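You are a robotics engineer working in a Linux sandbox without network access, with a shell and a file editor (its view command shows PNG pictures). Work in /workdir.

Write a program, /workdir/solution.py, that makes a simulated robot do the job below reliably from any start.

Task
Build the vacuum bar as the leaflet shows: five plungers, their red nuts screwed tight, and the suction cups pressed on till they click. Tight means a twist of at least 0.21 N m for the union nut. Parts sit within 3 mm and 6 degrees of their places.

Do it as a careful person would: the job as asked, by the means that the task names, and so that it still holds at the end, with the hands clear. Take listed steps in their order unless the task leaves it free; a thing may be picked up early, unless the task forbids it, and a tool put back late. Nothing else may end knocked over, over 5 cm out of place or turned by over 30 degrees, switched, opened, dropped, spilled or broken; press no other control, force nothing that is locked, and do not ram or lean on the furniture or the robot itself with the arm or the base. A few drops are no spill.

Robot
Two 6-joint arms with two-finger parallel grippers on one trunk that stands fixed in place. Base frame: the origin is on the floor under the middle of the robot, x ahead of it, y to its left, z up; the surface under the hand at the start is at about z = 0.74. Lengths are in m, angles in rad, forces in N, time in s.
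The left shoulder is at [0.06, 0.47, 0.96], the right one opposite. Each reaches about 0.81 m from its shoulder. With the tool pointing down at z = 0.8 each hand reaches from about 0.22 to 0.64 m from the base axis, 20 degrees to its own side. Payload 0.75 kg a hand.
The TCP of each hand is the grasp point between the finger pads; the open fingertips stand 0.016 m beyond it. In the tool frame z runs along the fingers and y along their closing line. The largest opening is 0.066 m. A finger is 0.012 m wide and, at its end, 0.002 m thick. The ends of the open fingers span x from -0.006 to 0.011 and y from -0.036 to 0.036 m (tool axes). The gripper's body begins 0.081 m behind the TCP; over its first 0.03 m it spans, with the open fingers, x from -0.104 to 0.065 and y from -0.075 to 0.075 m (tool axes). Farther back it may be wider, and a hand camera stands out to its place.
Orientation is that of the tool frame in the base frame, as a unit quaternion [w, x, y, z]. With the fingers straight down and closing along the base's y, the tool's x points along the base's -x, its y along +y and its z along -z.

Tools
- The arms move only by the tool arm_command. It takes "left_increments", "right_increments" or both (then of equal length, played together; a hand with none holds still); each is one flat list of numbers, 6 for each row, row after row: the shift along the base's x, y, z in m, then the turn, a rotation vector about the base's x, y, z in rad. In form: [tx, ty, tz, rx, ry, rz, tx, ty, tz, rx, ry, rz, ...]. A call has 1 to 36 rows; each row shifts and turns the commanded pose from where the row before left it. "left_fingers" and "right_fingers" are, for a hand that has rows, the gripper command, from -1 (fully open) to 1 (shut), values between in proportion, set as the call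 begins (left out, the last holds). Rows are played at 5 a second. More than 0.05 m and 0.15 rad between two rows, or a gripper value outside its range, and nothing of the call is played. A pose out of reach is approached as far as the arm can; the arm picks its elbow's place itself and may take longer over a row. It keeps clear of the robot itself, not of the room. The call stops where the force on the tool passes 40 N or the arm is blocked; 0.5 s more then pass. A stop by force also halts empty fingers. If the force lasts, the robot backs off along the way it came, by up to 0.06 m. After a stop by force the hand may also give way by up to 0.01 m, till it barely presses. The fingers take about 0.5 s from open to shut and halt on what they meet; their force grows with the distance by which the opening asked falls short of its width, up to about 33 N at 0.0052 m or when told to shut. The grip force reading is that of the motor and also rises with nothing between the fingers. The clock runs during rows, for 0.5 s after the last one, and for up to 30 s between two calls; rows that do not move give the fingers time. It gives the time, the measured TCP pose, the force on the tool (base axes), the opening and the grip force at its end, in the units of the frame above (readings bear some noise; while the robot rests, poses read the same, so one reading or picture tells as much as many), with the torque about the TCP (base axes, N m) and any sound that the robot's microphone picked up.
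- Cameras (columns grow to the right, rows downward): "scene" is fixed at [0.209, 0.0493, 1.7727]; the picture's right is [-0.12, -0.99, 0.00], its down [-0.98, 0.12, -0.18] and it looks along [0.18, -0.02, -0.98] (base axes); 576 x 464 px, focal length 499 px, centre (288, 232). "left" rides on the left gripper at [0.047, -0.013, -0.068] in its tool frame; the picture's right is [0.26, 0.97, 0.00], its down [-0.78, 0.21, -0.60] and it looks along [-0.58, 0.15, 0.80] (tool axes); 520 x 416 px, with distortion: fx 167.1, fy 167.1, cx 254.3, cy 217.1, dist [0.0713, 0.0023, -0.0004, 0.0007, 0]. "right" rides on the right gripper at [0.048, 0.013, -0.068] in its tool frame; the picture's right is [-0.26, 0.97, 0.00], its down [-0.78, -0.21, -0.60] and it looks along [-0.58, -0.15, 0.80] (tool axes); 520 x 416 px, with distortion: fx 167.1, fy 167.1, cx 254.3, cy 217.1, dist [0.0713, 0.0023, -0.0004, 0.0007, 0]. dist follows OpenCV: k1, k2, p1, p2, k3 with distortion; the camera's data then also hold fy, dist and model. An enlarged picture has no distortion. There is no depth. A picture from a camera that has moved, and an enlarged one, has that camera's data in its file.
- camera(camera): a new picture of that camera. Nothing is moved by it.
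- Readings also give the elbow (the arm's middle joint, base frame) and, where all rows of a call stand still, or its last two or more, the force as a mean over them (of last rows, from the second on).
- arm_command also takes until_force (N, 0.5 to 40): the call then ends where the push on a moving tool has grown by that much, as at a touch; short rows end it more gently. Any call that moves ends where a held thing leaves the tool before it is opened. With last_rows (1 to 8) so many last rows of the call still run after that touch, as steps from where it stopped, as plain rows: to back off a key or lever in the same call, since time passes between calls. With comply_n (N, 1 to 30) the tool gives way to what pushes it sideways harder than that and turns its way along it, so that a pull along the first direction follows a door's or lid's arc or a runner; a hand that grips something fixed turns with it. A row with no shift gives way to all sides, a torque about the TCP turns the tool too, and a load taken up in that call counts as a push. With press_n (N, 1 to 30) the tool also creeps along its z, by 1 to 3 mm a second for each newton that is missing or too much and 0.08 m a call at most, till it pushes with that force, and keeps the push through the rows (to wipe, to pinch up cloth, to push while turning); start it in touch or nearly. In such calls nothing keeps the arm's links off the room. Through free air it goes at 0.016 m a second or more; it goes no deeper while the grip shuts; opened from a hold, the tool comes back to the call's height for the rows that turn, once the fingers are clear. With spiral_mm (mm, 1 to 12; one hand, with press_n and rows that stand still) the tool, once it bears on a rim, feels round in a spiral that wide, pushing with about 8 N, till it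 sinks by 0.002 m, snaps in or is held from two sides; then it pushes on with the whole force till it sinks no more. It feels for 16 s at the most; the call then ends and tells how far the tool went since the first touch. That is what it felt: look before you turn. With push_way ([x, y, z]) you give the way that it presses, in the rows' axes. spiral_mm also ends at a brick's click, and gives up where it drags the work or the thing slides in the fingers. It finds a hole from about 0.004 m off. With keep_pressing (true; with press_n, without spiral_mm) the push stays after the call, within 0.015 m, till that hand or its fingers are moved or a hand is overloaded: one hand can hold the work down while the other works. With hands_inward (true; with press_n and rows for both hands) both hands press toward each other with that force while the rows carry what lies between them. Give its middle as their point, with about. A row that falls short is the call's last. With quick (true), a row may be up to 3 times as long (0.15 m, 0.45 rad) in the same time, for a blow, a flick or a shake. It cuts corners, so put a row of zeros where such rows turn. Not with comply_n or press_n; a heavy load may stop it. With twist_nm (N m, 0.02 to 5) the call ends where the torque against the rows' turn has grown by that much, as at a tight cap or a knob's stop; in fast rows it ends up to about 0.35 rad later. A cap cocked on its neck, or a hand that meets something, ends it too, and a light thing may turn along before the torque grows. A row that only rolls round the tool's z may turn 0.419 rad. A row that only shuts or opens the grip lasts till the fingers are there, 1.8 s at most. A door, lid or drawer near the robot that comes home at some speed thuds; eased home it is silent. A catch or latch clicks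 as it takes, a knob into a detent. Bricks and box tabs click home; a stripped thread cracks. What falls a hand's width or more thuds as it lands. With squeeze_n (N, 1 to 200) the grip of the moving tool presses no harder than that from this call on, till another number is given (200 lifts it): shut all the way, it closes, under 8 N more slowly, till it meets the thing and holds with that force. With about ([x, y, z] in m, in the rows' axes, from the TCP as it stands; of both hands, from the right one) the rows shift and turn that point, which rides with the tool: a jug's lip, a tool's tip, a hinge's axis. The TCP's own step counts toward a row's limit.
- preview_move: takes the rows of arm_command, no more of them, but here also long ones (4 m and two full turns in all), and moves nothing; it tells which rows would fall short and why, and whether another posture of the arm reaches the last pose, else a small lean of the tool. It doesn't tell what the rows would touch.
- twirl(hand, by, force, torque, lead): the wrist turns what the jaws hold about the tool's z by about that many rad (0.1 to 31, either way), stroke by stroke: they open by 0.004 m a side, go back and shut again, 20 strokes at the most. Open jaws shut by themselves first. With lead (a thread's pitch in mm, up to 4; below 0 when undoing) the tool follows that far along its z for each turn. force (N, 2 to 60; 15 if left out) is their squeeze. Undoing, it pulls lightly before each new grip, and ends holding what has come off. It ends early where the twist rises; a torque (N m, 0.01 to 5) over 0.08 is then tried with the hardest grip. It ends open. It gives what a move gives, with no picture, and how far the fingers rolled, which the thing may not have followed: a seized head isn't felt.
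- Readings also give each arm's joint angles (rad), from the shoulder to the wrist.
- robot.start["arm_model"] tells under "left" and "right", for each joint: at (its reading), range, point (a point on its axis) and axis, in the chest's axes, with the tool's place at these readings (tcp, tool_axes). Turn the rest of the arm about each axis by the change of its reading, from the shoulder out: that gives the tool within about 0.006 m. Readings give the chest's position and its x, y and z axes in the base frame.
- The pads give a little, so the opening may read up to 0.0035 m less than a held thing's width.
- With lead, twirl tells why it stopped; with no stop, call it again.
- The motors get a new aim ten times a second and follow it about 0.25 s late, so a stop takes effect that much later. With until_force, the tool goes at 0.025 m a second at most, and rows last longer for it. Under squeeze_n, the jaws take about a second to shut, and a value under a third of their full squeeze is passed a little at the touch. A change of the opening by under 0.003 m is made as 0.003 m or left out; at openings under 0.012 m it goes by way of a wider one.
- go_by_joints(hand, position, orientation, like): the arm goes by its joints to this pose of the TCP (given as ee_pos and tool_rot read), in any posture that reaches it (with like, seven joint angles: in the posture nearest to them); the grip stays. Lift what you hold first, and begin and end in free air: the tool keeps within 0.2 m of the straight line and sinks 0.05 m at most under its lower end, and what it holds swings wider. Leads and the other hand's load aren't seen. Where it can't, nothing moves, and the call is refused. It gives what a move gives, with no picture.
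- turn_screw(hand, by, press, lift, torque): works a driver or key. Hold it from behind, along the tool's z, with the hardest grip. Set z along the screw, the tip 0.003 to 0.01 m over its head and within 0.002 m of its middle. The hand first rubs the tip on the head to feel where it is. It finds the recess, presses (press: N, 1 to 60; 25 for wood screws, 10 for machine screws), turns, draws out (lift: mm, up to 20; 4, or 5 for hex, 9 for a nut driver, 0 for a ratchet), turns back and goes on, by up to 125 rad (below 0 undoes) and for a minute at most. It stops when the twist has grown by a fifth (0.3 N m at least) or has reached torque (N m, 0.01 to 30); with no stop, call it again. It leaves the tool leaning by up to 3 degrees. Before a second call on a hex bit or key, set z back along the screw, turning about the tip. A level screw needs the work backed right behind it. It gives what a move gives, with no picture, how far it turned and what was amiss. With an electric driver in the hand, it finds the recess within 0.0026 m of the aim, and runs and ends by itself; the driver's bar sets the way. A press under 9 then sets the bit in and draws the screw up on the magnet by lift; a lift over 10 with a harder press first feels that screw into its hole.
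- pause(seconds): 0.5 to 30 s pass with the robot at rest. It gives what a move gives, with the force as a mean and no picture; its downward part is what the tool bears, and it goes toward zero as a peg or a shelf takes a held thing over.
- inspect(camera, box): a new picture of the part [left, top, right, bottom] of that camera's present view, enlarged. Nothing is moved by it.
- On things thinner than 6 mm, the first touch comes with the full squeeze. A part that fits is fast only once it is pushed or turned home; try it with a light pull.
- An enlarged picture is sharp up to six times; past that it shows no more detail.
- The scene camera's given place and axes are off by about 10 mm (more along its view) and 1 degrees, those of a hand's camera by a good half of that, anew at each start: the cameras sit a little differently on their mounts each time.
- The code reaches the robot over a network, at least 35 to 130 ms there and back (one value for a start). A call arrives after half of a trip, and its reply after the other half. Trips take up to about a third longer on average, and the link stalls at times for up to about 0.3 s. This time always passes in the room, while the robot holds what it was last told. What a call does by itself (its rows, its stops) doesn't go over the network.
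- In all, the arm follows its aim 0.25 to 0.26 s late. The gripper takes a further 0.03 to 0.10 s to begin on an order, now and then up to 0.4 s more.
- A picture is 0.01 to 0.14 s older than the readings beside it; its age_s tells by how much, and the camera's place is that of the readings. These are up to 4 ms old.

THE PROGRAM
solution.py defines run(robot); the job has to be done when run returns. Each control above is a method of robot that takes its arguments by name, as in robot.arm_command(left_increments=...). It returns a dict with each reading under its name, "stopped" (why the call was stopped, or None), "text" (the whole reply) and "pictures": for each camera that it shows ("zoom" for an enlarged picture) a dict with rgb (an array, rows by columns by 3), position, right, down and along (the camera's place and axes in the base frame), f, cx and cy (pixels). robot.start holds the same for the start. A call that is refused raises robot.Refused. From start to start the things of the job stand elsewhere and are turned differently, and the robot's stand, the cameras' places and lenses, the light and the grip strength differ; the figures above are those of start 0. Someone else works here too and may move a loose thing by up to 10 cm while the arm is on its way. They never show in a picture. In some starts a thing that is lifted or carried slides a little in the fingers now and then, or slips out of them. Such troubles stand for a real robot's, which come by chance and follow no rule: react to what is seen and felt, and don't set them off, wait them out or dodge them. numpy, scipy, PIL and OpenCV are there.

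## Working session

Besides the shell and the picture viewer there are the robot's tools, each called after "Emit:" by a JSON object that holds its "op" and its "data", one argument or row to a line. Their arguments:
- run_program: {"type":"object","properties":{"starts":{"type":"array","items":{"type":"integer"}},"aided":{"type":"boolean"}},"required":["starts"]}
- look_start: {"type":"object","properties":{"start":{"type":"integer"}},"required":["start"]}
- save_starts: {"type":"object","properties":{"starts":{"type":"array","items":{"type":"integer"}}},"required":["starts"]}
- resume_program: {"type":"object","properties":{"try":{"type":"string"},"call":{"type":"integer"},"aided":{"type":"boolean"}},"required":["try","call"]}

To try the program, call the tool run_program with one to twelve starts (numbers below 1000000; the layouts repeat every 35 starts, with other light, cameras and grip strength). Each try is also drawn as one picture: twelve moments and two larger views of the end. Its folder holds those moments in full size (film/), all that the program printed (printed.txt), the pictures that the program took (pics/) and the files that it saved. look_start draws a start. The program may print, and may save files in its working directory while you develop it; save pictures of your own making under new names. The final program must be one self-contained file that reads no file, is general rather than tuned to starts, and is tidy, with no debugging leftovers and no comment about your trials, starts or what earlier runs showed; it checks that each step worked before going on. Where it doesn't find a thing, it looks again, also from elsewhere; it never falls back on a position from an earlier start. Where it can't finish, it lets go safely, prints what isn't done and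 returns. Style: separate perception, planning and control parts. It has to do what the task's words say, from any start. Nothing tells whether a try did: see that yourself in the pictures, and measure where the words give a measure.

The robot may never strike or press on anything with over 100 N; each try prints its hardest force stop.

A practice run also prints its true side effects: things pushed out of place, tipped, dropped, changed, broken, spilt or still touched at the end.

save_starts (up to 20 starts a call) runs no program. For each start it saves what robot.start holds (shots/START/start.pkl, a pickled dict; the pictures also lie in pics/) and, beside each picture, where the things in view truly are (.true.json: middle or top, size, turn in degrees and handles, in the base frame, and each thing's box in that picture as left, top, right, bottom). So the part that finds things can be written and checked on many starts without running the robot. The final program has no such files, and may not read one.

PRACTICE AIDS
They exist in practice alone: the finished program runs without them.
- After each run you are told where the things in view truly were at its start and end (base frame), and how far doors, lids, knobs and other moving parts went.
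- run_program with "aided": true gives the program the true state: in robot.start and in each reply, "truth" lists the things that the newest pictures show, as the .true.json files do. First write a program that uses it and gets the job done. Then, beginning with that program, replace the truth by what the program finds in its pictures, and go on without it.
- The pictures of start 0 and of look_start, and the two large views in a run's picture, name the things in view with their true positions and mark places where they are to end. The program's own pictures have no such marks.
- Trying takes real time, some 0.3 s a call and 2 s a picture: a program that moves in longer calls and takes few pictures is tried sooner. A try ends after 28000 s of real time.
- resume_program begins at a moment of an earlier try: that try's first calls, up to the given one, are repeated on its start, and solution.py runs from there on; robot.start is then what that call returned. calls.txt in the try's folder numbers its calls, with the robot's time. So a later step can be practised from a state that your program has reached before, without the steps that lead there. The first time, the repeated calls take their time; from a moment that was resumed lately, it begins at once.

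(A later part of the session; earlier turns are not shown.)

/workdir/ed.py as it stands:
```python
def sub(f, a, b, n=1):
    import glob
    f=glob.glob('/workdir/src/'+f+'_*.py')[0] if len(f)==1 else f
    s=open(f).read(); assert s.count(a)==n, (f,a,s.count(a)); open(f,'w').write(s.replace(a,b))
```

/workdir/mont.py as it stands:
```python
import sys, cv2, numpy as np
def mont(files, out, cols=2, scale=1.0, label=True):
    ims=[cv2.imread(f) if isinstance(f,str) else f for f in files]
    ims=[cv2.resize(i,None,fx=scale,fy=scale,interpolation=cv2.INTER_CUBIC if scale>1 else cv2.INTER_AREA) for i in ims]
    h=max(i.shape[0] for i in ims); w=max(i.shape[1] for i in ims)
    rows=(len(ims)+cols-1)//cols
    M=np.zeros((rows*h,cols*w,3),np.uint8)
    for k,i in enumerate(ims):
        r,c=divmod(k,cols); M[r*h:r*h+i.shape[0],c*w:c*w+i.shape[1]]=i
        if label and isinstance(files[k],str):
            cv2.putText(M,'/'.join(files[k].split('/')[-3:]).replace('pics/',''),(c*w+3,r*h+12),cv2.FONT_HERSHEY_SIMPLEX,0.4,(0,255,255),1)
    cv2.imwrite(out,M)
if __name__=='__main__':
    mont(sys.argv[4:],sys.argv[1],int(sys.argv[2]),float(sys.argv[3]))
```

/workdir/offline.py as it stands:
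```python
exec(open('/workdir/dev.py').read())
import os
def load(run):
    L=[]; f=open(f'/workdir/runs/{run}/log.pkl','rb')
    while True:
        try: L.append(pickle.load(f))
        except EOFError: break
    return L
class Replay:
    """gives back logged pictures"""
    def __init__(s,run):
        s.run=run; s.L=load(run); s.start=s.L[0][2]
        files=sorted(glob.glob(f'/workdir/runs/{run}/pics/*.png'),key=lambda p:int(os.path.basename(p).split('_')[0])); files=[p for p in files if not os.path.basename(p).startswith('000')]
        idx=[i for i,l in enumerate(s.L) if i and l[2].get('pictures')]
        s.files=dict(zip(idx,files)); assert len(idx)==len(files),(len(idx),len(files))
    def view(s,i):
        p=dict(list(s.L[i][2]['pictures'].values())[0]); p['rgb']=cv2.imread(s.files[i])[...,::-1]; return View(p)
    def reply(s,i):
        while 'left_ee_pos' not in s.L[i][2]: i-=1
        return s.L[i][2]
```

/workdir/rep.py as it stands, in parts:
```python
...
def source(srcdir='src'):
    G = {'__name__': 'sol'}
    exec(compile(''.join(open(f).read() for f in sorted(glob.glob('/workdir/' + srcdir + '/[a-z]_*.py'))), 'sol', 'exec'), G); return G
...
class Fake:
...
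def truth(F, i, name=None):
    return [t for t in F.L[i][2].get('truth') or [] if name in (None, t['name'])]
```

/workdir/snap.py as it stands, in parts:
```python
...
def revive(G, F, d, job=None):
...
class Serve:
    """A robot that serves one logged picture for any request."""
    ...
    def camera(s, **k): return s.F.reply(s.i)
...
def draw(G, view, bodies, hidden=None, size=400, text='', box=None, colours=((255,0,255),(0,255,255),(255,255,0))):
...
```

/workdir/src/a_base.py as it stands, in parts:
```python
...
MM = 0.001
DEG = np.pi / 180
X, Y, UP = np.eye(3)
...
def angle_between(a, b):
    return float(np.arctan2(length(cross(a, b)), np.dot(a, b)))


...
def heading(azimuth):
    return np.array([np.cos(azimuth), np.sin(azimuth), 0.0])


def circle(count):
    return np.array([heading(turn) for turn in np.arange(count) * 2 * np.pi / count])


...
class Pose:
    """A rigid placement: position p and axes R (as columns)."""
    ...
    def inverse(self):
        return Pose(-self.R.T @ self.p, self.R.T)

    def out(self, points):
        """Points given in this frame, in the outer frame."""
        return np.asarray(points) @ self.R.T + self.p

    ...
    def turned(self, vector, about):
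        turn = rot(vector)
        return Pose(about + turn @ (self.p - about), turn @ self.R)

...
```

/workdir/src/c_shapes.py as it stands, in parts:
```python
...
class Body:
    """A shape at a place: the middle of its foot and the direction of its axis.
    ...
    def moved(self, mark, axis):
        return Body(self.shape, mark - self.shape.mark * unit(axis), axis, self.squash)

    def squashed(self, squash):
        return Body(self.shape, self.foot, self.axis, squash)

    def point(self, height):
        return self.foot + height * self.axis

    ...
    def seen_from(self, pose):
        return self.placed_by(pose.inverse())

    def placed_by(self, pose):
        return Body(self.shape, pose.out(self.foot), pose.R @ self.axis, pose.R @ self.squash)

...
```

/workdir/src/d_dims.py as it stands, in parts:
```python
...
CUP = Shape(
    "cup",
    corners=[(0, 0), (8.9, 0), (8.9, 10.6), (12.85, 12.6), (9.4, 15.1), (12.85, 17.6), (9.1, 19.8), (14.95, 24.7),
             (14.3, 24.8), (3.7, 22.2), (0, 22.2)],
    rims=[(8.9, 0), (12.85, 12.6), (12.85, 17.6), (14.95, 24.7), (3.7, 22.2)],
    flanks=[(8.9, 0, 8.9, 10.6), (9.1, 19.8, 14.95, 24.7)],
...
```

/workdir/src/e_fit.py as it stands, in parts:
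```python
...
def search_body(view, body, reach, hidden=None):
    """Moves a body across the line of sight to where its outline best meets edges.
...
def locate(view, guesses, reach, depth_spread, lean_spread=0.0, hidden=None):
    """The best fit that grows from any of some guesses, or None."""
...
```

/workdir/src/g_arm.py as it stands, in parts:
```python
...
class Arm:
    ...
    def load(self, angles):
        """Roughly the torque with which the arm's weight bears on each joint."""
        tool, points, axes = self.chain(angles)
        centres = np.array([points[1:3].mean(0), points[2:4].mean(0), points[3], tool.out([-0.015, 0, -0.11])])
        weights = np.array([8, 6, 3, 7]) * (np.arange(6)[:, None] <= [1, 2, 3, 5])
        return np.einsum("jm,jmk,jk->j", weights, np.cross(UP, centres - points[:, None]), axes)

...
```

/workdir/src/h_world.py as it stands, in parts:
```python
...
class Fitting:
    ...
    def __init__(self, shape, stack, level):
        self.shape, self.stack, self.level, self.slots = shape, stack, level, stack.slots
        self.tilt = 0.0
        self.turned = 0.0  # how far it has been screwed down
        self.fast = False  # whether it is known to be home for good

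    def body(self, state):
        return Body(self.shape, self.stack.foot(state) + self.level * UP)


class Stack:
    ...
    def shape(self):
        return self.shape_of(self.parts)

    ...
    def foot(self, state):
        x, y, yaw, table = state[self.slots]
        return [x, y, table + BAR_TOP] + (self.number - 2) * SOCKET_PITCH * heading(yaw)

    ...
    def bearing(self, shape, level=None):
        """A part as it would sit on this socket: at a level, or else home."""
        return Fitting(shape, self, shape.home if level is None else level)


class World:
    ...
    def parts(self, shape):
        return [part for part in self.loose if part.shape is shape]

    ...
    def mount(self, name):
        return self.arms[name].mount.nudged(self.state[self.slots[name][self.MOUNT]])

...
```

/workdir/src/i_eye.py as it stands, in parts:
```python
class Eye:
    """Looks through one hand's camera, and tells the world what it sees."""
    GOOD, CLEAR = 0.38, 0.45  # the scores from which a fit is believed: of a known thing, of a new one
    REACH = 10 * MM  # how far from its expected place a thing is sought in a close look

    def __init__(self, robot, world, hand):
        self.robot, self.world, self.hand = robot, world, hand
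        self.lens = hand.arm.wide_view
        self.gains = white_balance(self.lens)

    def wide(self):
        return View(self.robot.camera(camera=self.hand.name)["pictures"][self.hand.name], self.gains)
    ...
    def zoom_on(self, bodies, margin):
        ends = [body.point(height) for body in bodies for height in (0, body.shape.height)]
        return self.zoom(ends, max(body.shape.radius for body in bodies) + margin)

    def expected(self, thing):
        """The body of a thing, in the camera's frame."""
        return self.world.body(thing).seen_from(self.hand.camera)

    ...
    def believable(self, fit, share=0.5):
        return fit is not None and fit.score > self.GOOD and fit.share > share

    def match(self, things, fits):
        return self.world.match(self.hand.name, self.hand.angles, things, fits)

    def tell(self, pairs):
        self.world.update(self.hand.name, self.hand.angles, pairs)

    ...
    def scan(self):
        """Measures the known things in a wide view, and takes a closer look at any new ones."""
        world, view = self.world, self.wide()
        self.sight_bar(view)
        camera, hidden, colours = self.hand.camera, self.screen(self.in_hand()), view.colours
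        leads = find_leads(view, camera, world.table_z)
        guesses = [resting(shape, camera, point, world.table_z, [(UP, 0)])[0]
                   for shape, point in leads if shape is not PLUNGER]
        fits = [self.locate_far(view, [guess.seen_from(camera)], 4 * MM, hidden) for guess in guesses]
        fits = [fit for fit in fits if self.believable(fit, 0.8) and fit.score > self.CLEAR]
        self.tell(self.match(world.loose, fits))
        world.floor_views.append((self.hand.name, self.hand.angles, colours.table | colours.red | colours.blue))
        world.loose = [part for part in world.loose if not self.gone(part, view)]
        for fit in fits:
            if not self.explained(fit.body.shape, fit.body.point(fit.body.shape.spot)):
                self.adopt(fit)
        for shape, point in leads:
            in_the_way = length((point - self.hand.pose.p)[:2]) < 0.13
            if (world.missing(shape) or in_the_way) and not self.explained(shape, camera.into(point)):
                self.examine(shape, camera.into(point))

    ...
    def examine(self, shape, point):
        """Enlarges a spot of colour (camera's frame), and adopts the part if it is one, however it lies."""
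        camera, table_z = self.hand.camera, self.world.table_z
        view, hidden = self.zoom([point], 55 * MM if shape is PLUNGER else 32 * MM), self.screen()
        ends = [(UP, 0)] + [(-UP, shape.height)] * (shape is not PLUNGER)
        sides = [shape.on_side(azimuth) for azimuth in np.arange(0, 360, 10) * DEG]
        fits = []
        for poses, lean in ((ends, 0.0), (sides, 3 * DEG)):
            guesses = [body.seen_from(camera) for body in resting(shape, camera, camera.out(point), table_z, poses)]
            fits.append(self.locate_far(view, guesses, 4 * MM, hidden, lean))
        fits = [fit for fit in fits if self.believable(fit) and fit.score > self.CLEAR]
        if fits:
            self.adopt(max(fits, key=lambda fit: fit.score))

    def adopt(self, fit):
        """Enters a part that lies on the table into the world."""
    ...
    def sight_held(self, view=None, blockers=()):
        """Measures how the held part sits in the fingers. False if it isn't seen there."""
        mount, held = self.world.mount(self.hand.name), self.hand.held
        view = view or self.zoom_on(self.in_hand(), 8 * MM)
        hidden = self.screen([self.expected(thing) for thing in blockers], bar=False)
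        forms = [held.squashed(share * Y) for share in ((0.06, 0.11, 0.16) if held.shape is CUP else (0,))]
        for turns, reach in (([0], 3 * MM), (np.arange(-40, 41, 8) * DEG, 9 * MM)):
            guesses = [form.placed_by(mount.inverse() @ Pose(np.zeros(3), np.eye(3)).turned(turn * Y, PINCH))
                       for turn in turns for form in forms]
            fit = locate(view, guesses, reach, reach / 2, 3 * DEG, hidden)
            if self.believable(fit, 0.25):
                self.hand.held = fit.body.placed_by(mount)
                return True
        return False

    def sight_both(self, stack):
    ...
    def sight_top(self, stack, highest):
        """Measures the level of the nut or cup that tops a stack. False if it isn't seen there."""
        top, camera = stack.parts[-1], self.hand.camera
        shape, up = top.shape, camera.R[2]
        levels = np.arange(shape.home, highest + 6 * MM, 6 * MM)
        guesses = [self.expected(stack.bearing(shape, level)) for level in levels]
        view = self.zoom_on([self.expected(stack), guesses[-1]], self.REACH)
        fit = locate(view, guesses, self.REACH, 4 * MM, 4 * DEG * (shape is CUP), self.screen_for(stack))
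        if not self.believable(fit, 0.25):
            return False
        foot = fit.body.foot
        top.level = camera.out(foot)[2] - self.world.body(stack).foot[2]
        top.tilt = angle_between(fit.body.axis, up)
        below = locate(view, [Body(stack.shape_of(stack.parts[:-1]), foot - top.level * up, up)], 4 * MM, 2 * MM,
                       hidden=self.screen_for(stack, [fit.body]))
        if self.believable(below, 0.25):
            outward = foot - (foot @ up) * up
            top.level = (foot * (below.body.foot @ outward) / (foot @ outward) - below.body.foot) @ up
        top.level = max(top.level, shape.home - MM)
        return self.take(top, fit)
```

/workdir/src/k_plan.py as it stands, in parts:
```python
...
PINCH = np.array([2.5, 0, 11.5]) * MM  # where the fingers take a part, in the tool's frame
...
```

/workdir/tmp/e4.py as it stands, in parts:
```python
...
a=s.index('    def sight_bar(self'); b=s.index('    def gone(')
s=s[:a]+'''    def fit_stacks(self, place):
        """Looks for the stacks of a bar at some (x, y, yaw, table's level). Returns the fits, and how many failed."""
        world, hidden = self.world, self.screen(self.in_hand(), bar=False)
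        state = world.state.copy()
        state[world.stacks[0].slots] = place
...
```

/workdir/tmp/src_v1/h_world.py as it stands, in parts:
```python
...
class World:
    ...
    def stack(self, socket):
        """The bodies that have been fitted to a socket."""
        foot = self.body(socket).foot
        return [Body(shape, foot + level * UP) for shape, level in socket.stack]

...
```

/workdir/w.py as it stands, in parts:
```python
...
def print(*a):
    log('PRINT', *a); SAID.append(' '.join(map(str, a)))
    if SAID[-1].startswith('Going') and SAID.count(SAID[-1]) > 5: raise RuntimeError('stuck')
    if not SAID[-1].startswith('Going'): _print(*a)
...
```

```bash
cd /workdir && ./py an_nut3.py 017_start0 017_start1 017_start3 017_start9 017_start5 017_start6 017_start7
```

```text
017_start0
   2 l lean 20 past 26.0 moved [-3.  0.] | -3:8.4 4:8.1 21:7.9 28:7.9 40:8.1 38:8.3 41:9.0 -3:8.6 8:7.7 16:7.5 17:6.5 -11:3.9 8:2.9
   1 r lean 0 past 21.0 moved [-5. -2.] | -1:9.2 999:- 4:8.6 4:8.6 8:8.6 45:8.6 50:8.8
   4 l lean 0 past 17.0 moved [-6.  0.] | 8:9.2 999:- 4:8.8 5:8.8 15:8.8 23:8.8 30:8.8 41:8.8 45:9.0
   3 l lean 0 past 18.0 moved [0. 0.] | 4:7.9 999:- -1:8.6 9:8.6 6:8.6 33:8.1 35:8.1 46:8.1
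   0 r lean 0 past 22.0 moved [-6. -2.] | 10:9.2 999:- 3:8.4 5:8.3 9:8.3 50:8.3 51:8.6
017_start1
   3 l lean 20 past 24.0 moved [-1.  1.] | 41:9.0 19:9.4 11:9.4 999:- 48:8.6 28:9.1 11:9.3 -7:8.8 9:8.1 32:8.6 22:9.3 6:9.5 -10:8.8
   2 r lean 0 past 75.0 moved [-4. -3.] | 4:7.9 999:- 3:8.1 4:7.9 4:7.9 3:7.9 2:7.9 0:7.9 12:7.9 45:8.1 56:8.1
   1 r lean 0 past 21.0 moved [-10.  -3.] | 3:7.9 999:- 0:7.9 9:7.9 10:7.9 13:7.9 26:7.9 37:7.9 42:7.9
   0 r lean 0 past 21.0 moved [-11.   1.] | 6:7.9 999:- 0:7.8 10:7.6 11:7.6 34:7.6 40:7.6 54:7.8
   4 l lean 0 past 14.0 moved [-9.  2.] | 6:7.9 999:- 3:8.8 4:8.8 12:8.1 35:8.1 46:8.1
017_start3
   0 r lean 40 past 28.0 moved [-10.  -4.] | 20:8.1 15:8.4 -5:7.8 -4:7.4 999:- 37:8.3 28:8.9 8:9.0
   1 l lean 24 past 26.0 moved [ 0. -1.] | -20:8.3 28:8.3 35:9.0 16:9.0 999:- 22:8.1 49:8.4 32:8.9 14:9.2 -8:8.3
   2 l lean 0 past 96.0 moved [-9.  8.] | 3:7.8 5:7.8 3:7.8 7:7.8 1:7.8 -1:7.8 8:7.8 28:7.8 12:7.8 28:7.8 43:7.8 28:7.8 56:7.8
   3 l lean 0 past 19.0 moved [-5.  1.] | 1:7.8 999:- 0:8.0 5:8.0 11:8.0 46:8.0 54:7.8
   4 l lean 0 past 18.0 moved [-2.  1.] | 9:8.7 999:- -1:8.0 3:8.0 16:8.0 28:8.0 36:8.0 44:8.0
017_start9
   0 r lean 37 past 22.0 moved [1. 0.] | 27:8.6 11:9.3 0:9.3 -8:8.6 999:- 17:9.3 -3:8.6 7:8.2 31:9.0 -1:9.4 -10:9.3 -28:8.3
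   1 l lean 29 past 25.0 moved [-3.  1.] | 28:8.1 39:8.3 25:9.0 19:9.3 999:- 32:8.8 19:9.3 4:9.3 -14:8.3 23:8.3
   2 l lean 15 past 24.0 moved [0. 1.] | 13:9.3 20:9.3 9:9.0 13:8.1 32:8.1 47:8.1 51:8.3 35:9.0 25:9.3 7:9.3 -2:8.6 28:8.2 38:8.8
   3 l lean 0 past 15.0 moved [-4.  0.] | 0:8.1 999:- 7:8.5 4:8.2 12:8.1 38:8.1 42:8.1
   4 l lean 0 past 16.0 moved [-7. -1.] | 2:8.1 999:- 0:8.2 0:8.1 10:8.1 21:8.1 28:8.1 37:8.1 45:8.1
017_start5
   2 l lean 0 past 81.0 moved [-13.  10.] | 6:7.9 999:- 9:7.9 6:7.9 6:7.9 3:7.9 9:7.9 7:7.9 24:7.9 31:7.9 44:7.9 46:7.9
   0 r lean 15 past 25.0 moved [-2. -1.] | 4:8.5 28:7.9 36:8.2 42:7.9 999:- 34:8.2 52:7.9 57:8.2
   4 l lean 0 past 16.0 moved [-6.  2.] | 3:7.9 999:- 3:7.9 2:7.9 4:7.9 16:7.9 26:7.9 35:7.9 41:7.9 46:7.9
   3 l lean 0 past 17.0 moved [-4.  2.] | 4:9.1 999:- -1:9.1 0:9.1 10:9.1 34:9.1 22:9.1 15:8.8 10:7.9 28:7.9 42:7.9 46:7.9
   1 l lean 20 past 28.0 moved [-5.  0.] | 39:7.9 50:8.2 43:8.5 999:- 3:8.8 17:8.2 35:8.5 30:9.1 20:9.4 -2:8.5 8:8.2 9:7.9 -11:6.7
017_start6
   1 l lean 15 past 27.0 moved [-18.   4.] | 32:8.3 40:8.6 24:9.0 999:- 28:9.2 20:9.5 5:9.5 -9:8.6 28:8.4 28:9.2 1:9.2 -5:8.3 6:8.1
   3 l lean 0 past 18.0 moved [-1.  1.] | 1:9.0 999:- 6:9.2 6:9.2 10:9.2 19:9.3 14:9.2 5:9.0 36:8.1 45:8.1
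   2 l lean 0 past 17.0 moved [0. 0.] | 5:8.1 999:- 7:8.1 7:8.1 23:8.1 26:8.1 34:8.1 38:8.1 46:8.1
   0 r lean 0 past 20.0 moved [-5. -1.] | 8:8.1 999:- 2:8.1 3:8.1 3:7.9 13:7.9 35:8.1 43:8.1
   4 l lean 0 past 15.0 moved [-5.  2.] | 8:8.1 999:- 10:8.1 -3:8.1 10:8.1 24:8.1 34:8.1 43:8.1
017_start7
   1 l lean 0 past 36.0 moved [-5. -2.] | 5:8.4 18:8.4 26:8.4 34:8.4 36:8.6 32:8.8 31:8.8 9:8.0 26:7.7 33:7.4 42:7.3 21:6.7 51:6.7
   3 l lean 0 past 17.0 moved [-1.  3.] | 5:8.0 999:- 10:8.0 9:8.0 12:8.0 10:8.0 28:8.0 34:8.0 41:8.0 36:8.3
   2 l lean 0 past 17.0 moved [-4.  4.] | 4:8.6 999:- 2:8.0 12:8.0 18:8.0 35:8.0 39:8.0 44:8.0
   4 l lean 0 past 18.0 moved [-3.  0.] | 1:9.0 999:- -1:8.0 -5:8.0 6:8.0 35:8.1 51:8.1
```

```bash
cd /workdir && cat > tmp/e1.py <<'E'
from ed import sub
sub('h', '''        self.tilt = 0.0
        self.turned = 0.0  # how far it has been screwed down
        self.fast = False  # whether it is known to be home for good

    def body(self, state):
        return Body(self.shape, self.stack.foot(state) + self.level * UP)
''', '''        self.axis = UP
        self.turned = 0.0  # how far it has been screwed down
        self.fast = False  # whether it is known to be home for good
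        self.straightenings = 0

    @property
    def tilt(self):
        return angle_between(self.axis, UP)

    def body(self, state):
        return Body(self.shape, self.stack.foot(state) + self.level * UP, self.axis)
''')
sub('i', '''        forms = [held.squashed(share * Y) for share in ((0.06, 0.11, 0.16) if held.shape is CUP else (0,))]
        for turns, reach in (([0], 3 * MM), (np.arange(-40, 41, 8) * DEG, 9 * MM)):
            guesses = [form.placed_by(mount.inverse() @ Pose(np.zeros(3), np.eye(3)).turned(turn * Y, PINCH))
                       for turn in turns for form in forms]
            fit = locate(view, guesses, reach, reach / 2, 3 * DEG, hidden)
            if self.believable(fit, 0.25):
                self.hand.held = fit.body.placed_by(mount)
                return True
        return False
''', '''        forms = [held.squashed(share * Y) for share in (np.arange(4) * 0.055 if held.shape is CUP else [0])]
        fits = []
        for turns, reach, step in (([-6, 0, 6], 3 * MM, 1), (range(-88, 89, 8), 9 * MM, 2)):
            swings = [Pose(np.zeros(3), np.eye(3)).turned(turn * DEG * Y, PINCH) for turn in turns]
            guesses = [form.placed_by(mount.inverse() @ swing) for swing in swings for form in forms[::step]]
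            fits.append(locate(view, guesses, reach, reach / 2, 3 * DEG, hidden))
            fit = self.clearest(fits, 0.25)
            if fit and fit.score > self.SURE:
                break
        if fit:
            self.hand.held = fit.body.placed_by(mount)
        return fit is not None
''')
sub('i', '''    GOOD, CLEAR = 0.38, 0.45  # the scores from which a fit is believed: of a known thing, of a new one
''', '''    GOOD, CLEAR, SURE = 0.38, 0.45, 0.55  # scores of fits: enough for a known thing, for a new one, to look no further
''')
sub('i', '''    def match(self, things, fits):
''', '''    def clearest(self, fits, share=0.5):
        """The best of some fits, or None if even that isn't clear."""
        fits = [fit for fit in fits if self.believable(fit, share) and fit.score > self.CLEAR]
        return max(fits, key=lambda fit: fit.score, default=None)

    def match(self, things, fits):
''')
sub('i', '''        fits = [fit for fit in fits if self.believable(fit, 0.8) and fit.score > self.CLEAR]
        self.tell(self.match(world.loose, fits))''', '''        fits = [fit for fit in fits if self.clearest([fit], 0.8)]
        self.tell(self.match(world.loose, fits))''')
sub('i', '''        fits = [fit for fit in fits if self.believable(fit) and fit.score > self.CLEAR]
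        if fits:
            self.adopt(max(fits, key=lambda fit: fit.score))
''', '''        if self.clearest(fits):
            self.adopt(self.clearest(fits))
''')
sub('i', '''        levels = np.arange(shape.home, highest + 6 * MM, 6 * MM)
        guesses = [self.expected(stack.bearing(shape, level)) for level in levels]
        view = self.zoom_on([self.expected(stack), guesses[-1]], self.REACH)
''', '''        axes = [UP, *(UP + 0.11 * circle(6 * (shape is CUP)))]
        guesses = [Body(shape, self.world.body(stack).point(level), axis).seen_from(camera)
                   for level in np.arange(shape.home, highest + 6 * MM, 6 * MM) for axis in axes]
        view = self.zoom_on([self.expected(stack), guesses[-1]], self.REACH)
''')
sub('i', '''        top.tilt = angle_between(fit.body.axis, up)
''', '''        top.axis = camera.R @ fit.body.axis
''')
sub('a', '''    return np.array([heading(turn) for turn in np.arange(count) * 2 * np.pi / count])
''', '''    return np.reshape([heading(turn) for turn in np.linspace(0, 2 * np.pi, count, endpoint=False)], (-1, 3))
''')
E
./py tmp/e1.py && cat > tmp/t12.py <<'E'
# sight_top on cups: measured tilt vs truth
from rep import *
from snap import *
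import time
G=source('src'); DEG=G['DEG']
for run in sys.argv[1:]:
    F=Fake(run); S=pickle.load(open(f'tmp/snap_{run}.pkl','rb')); R=Serve(F); job=None; out=[]
    for d in S:
        if d['kind']!='sight_top': continue
        job,k,args=revive(G,R,d,job); st=args[0]
        if st.parts[-1].shape.name!='cup': continue
        R.i=d['call']+1
        p=job.world.body(st).foot
        T=[t for t in truth(F,R.i,'suction cup') if t['centre'][2]>.84 and np.hypot(*(t['centre']-p)[:2])<.03]
        t0=time.process_time(); ok=k.eye.sight_top(st,args[1]); top=st.parts[-1]
        out.append('%d:%s %.1f/%s L%.1f %.1fs'%(R.i,ok,top.tilt/DEG,T[0]['tilt'] if T else None,top.level*1000,time.process_time()-t0))
    print(run,' | '.join(out))
E
./py tmp/t12.py 017_start0 017_start1 017_start3 017_start9 017_start5 017_start6
```

```text
017_start0 537:True 1.2/1 L51.4 1.2s | 563:True 9.1/10 L52.7 1.3s | 602:True 3.1/2 L52.0 0.9s | 677:True 1.2/1 L51.9 1.6s | 702:True 2.2/2 L52.6 1.4s
017_start1 589:True 1.9/2 L52.3 1.2s | 617:True 2.5/3 L51.7 1.1s | 650:True 3.1/3 L52.5 1.4s | 689:True 6.0/7 L52.1 1.1s | 692:True 3.2/7 L52.2 1.0s | 734:True 2.5/3 L52.0 1.4s
017_start3 858:True 0.6/1 L52.3 1.4s | 899:True 2.4/2 L51.8 1.1s | 902:True 2.4/2 L52.4 0.9s | 925:True 4.9/5 L51.9 1.6s | 975:True 1.0/1 L52.0 1.5s | 1098:True 0.2/1 L51.9 1.4s
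017_start9 882:True 4.3/4 L53.3 1.0s | 985:True 3.2/2 L52.1 0.9s | 988:True 2.6/2 L52.7 0.8s | 1012:True 0.2/1 L51.7 1.0s | 1015:True 0.6/1 L51.8 0.8s | 1040:True 0.2/0 L51.9 1.8s | 1063:True 4.7/5 L51.3 1.8s
017_start5 723:True 1.8/4 L52.0 1.3s | 960:True 5.3/4 L53.1 1.0s | 963:True 3.8/4 L52.3 1.0s | 996:True 5.7/5 L51.1 1.8s
017_start6 593:True 1.3/1 L51.4 1.9s | 651:True 4.4/4 L51.4 1.8s | 736:True 5.3/5 L51.5 1.8s | 826:False 0.0/None L51.5 0.6s | 970:True 0.8/1 L52.7 1.7s
```

```bash
cd /workdir && cat > tmp/t13.py <<'E'
from rep import *
from snap import *
import mont
G=source('src'); DEG=G['DEG']; ims=[]
loc=G['locate']; fb=G['fit_body']
for run,call in [a.split(':') for a in sys.argv[1:]]:
    F=Fake(run); S=pickle.load(open(f'tmp/snap_{run}.pkl','rb')); R=Serve(F)
    d=[d for d in S if d['call']+1==int(call)][0]
    job,k,args=revive(G,R,d); st=args[0]; R.i=int(call)
    def fit_body(view,body,*a):
        f=fb(view,body,*a)
        if f and body.shape.name=='cup':
            ax=k.hand.camera.R@f.body.axis; print(call,'guess',(k.hand.camera.R@body.axis)[:2]/DEG,'fit',ax[:2]/DEG,'%.2f %.2f'%(f.score,f.share))
            ims.append(draw(G,view,[f.body],a[2],size=380,text='%s %.1f'%(call,G['angle_between'](ax,G['UP'])/DEG)))
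        return f
    G['fit_body']=fit_body
    k.eye.sight_top(st,args[1]); p=job.world.body(st).foot
    print([t for t in truth(F,R.i,'suction cup') if np.hypot(*(t['centre']-p)[:2])<.03])
mont.mont(ims,'tmp/m.png',3,1)
E
./py tmp/t13.py 017_start1:689 017_start1:692 017_start5:723
```

```text
689 guess [-0. -0.] fit [2.  1.5] 0.39 1.00
689 guess [ 6.3 -0. ] fit [5.3 2.9] 0.69 1.00
689 guess [-0. -0.] fit [2.  1.4] 0.39 1.00
[{'name': 'suction cup', 'centre': [0.407, -0.214, 0.853], 'size': [0.03, 0.03, 0.025], 'yaw': 46.0, 'tilt': 7, 'foot_top_z': [0.838, 0.868]}]
692 guess [ 0. -0.] fit [2.6 1.8] 0.46 1.00
692 guess [ 0. -0.] fit [2.6 1.8] 0.46 1.00
692 guess [ 0. -0.] fit [2.6 1.8] 0.45 1.00
[{'name': 'suction cup', 'centre': [0.407, -0.214, 0.853], 'size': [0.03, 0.03, 0.025], 'yaw': 46.0, 'tilt': 7, 'foot_top_z': [0.838, 0.868]}]
723 guess [0. 0.] fit [0.6 1.7] 0.48 1.00
723 guess [0. 0.] fit [0.8 1.8] 0.47 1.00
723 guess [0. 0.] fit [0.9 1.7] 0.48 1.00
[{'name': 'suction cup', 'centre': [0.464, -0.044, 0.853], 'size': [0.03, 0.03, 0.025], 'yaw': -16.0, 'tilt': 4, 'foot_top_z': [0.839, 0.867]}]
```

View /workdir/tmp/m.png

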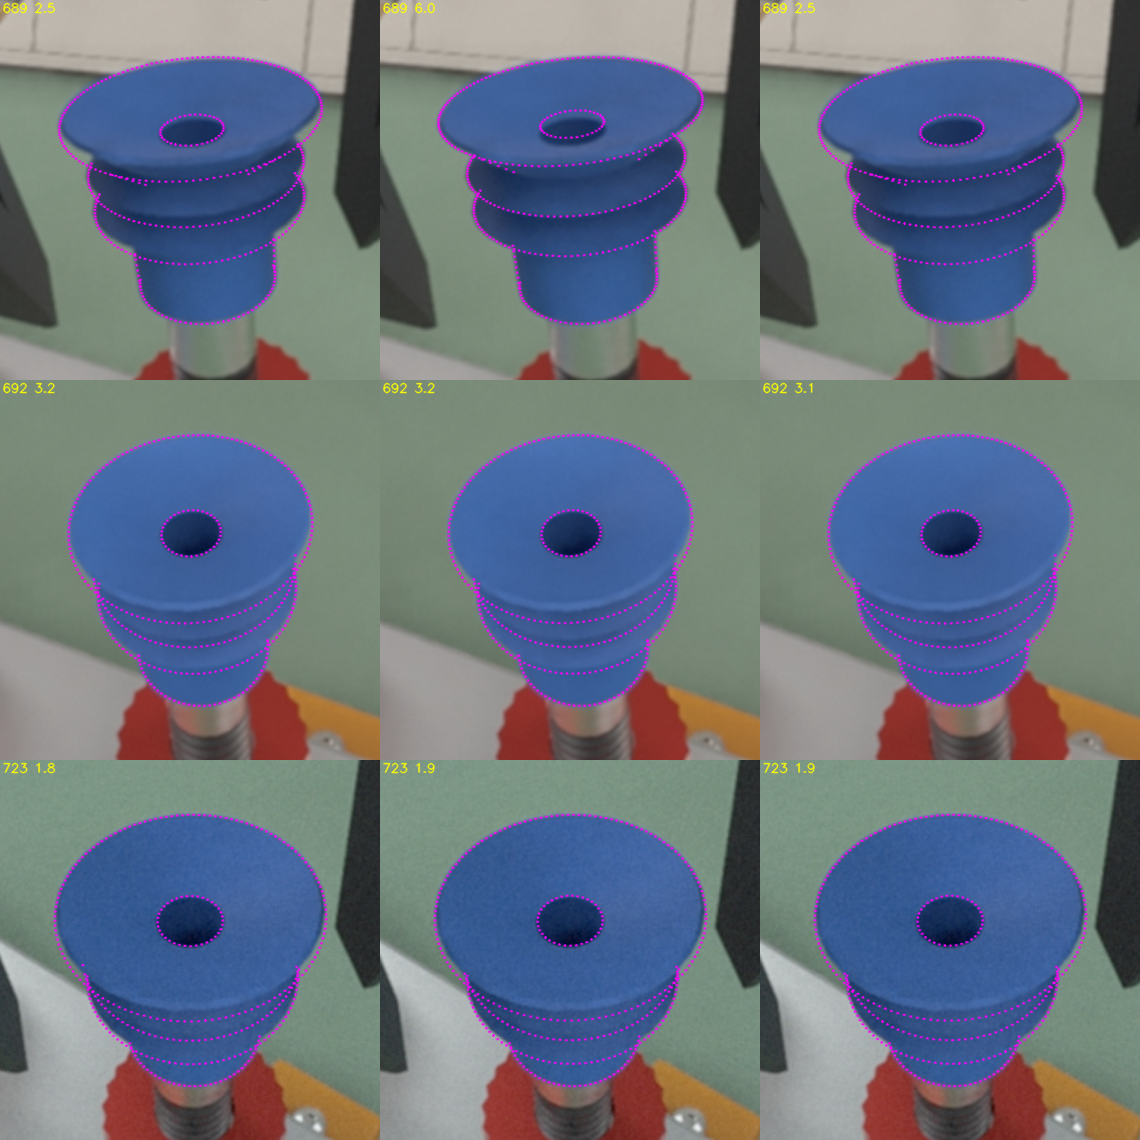

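```bash
cd /workdir && cat > tmp/e2.py <<'E'
from ed import sub
sub('e', '''    guesses = [guess.moved(guess.mark * (1 + 0.03 * step), guess.axis)
               for guess in guesses for step in range(-steps, steps + 1)]
    found = sorted((search_body(view, guess, reach, hidden) for guess in guesses), key=lambda pair: -pair[0])
    fits = [fit_body(view, body, depth_spread, lean_spread, hidden) for _, body in found[:3]]
''', '''    found = []
    for guess in guesses:
        depths = [search_body(view, guess.moved(guess.mark * (1 + 0.03 * step), guess.axis), reach, hidden)
                  for step in range(-steps, steps + 1)]
        depths.sort(key=lambda pair: -pair[0])
        found += [(response - 0.3 * rank, body) for rank, (response, body) in enumerate(depths)]
    found.sort(key=lambda pair: -pair[0])
    fits = [fit_body(view, body, depth_spread, lean_spread, hidden) for _, body in found[:3 + 3 * (len(guesses) > 6)]]
''')
sub('i', '''        axes = [UP, *(UP + 0.11 * circle(6 * (shape is CUP)))]
        guesses = [Body(shape, self.world.body(stack).point(level), axis).seen_from(camera)
                   for level in np.arange(shape.home, highest + 6 * MM, 6 * MM) for axis in axes]
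        view = self.zoom_on([self.expected(stack), guesses[-1]], self.REACH)
''', '''        if shape is CUP:
            poses = [(shape.home + MM, axis) for axis in (UP, *(UP + 0.11 * circle(6)))]
        else:
            poses = [(level, UP) for level in np.arange(shape.home, highest + 6 * MM, 6 * MM)]
        guesses = [Body(shape, self.world.body(stack).point(level), axis).seen_from(camera) for level, axis in poses]
        view = self.zoom_on([self.expected(stack), guesses[-1]], self.REACH)
''')
sub('a', '''    return np.reshape([heading(turn) for turn in np.linspace(0, 2 * np.pi, count, endpoint=False)], (-1, 3))
''', '''    return np.array([heading(turn) for turn in np.arange(count) * 2 * np.pi / count])
''')
E
./py tmp/e2.py && cat > tmp/t14.py <<'E'
from rep import *
from snap import *
G=source('src'); DEG=G['DEG']; cases=[]
for run in '017_start0 017_start1 017_start3 017_start9 017_start5 017_start6'.split():
    F=Fake(run); S=pickle.load(open(f'tmp/snap_{run}.pkl','rb'))
    for d in S:
        if d['kind']=='sight_top' and d['stacks'][d['args'][0][1]][-1][0]=='cup': cases.append((F,d))
bel=G['Eye'].believable; sc=[]
def believable(s,f,*a):
    if f and f.body.shape.name=='cup': sc.append(f.score)
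    return bel(s,f,*a)
G['Eye'].believable=believable
for h in map(float,sys.argv[1:]):
    G['CUP'].rims[-1,1]=h/1000; G['CUP'].solid[int((h-.2)*10)+10:,:45]=False; E=[]; Ls=[]; ss=[]
    for F,d in cases:
        R=Serve(F); job,k,args=revive(G,R,d); st=args[0]; R.i=d['call']+1; p=job.world.body(st).foot
        T=[t for t in truth(F,R.i,'suction cup') if t['centre'][2]>.84 and np.hypot(*(t['centre']-p)[:2])<.03]
        if not T: continue
        del sc[:]; ok=k.eye.sight_top(st,args[1]); top=st.parts[-1]
        E.append(top.tilt/DEG-T[0]['tilt']); Ls.append(top.level*1000); ss.append(sc[0])
    print(h,'score %.3f min %.2f'%(np.mean(ss),min(ss)),'tilt err rms %.2f'%np.sqrt(np.mean(np.square(E))),np.array(E),'level %.1f+-%.1f'%(np.mean(Ls),np.std(Ls)),flush=True)
E
(./py tmp/t14.py 22.2 21.9 > tmp/a.txt &  ./py tmp/t14.py 21.6 21.3 > tmp/b.txt; wait); cat tmp/a.txt tmp/b.txt
```

```text
22.2 score 0.651 min 0.48 tilt err rms 0.77 [ 0.2 -3.2  1.1  0.3  0.2 -0.1 -0.5  0.1 -1.  -0.6 -0.4 -0.4  0.3  0.4 -0.1  0.1 -0.8  0.3  1.2  0.6 -0.8 -0.4  0.2 -0.3  0.2  1.  -0.2  0.7  0.3  0.4  0.2 -0.2] level 52.0+-0.5
21.9 score 0.662 min 0.48 tilt err rms 0.53 [ 0.2  0.3  1.1  0.2  0.2 -0.1 -0.6  0.1 -1.  -0.5 -0.4 -0.4  0.3  0.4 -0.1  0.  -0.8  0.3  1.2  0.6 -0.8 -0.4  0.2 -0.3  0.2  1.  -0.2  0.7  0.3  0.4  0.2 -0.2] level 52.0+-0.5
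21.6 score 0.681 min 0.48 tilt err rms 0.53 [ 0.2  0.3  1.1  0.2  0.2 -0.1 -0.5  0.1 -1.  -0.6 -0.4 -0.4  0.3  0.4 -0.1  0.1 -0.8  0.3  1.2  0.6 -0.8 -0.5  0.2 -0.3  0.2  1.  -0.2  0.7  0.3  0.4  0.2 -0.2] level 52.0+-0.5
21.3 score 0.702 min 0.48 tilt err rms 0.53 [ 0.2  0.3  1.1  0.2  0.2 -0.1 -0.6  0.1 -1.  -0.6 -0.4 -0.4  0.3  0.4 -0.1  0.1 -0.8  0.3  1.2  0.6 -0.8 -0.5  0.2 -0.3  0.2  1.  -0.2  0.7  0.3  0.4  0.2 -0.2] level 52.0+-0.5
```

```bash
cd /workdir && (./py tmp/t14.py 21.0 20.7 > tmp/a.txt &  ./py tmp/t14.py 20.4 20.1 > tmp/b.txt; wait); cut -c1-50 tmp/a.txt tmp/b.txt
```

```text
21.0 score 0.698 min 0.48 tilt err rms 0.53 [ 0.2 
20.7 score 0.682 min 0.48 tilt err rms 0.53 [ 0.2 
20.4 score 0.680 min 0.48 tilt err rms 0.53 [ 0.2 
20.1 score 0.680 min 0.48 tilt err rms 0.53 [ 0.2 
```

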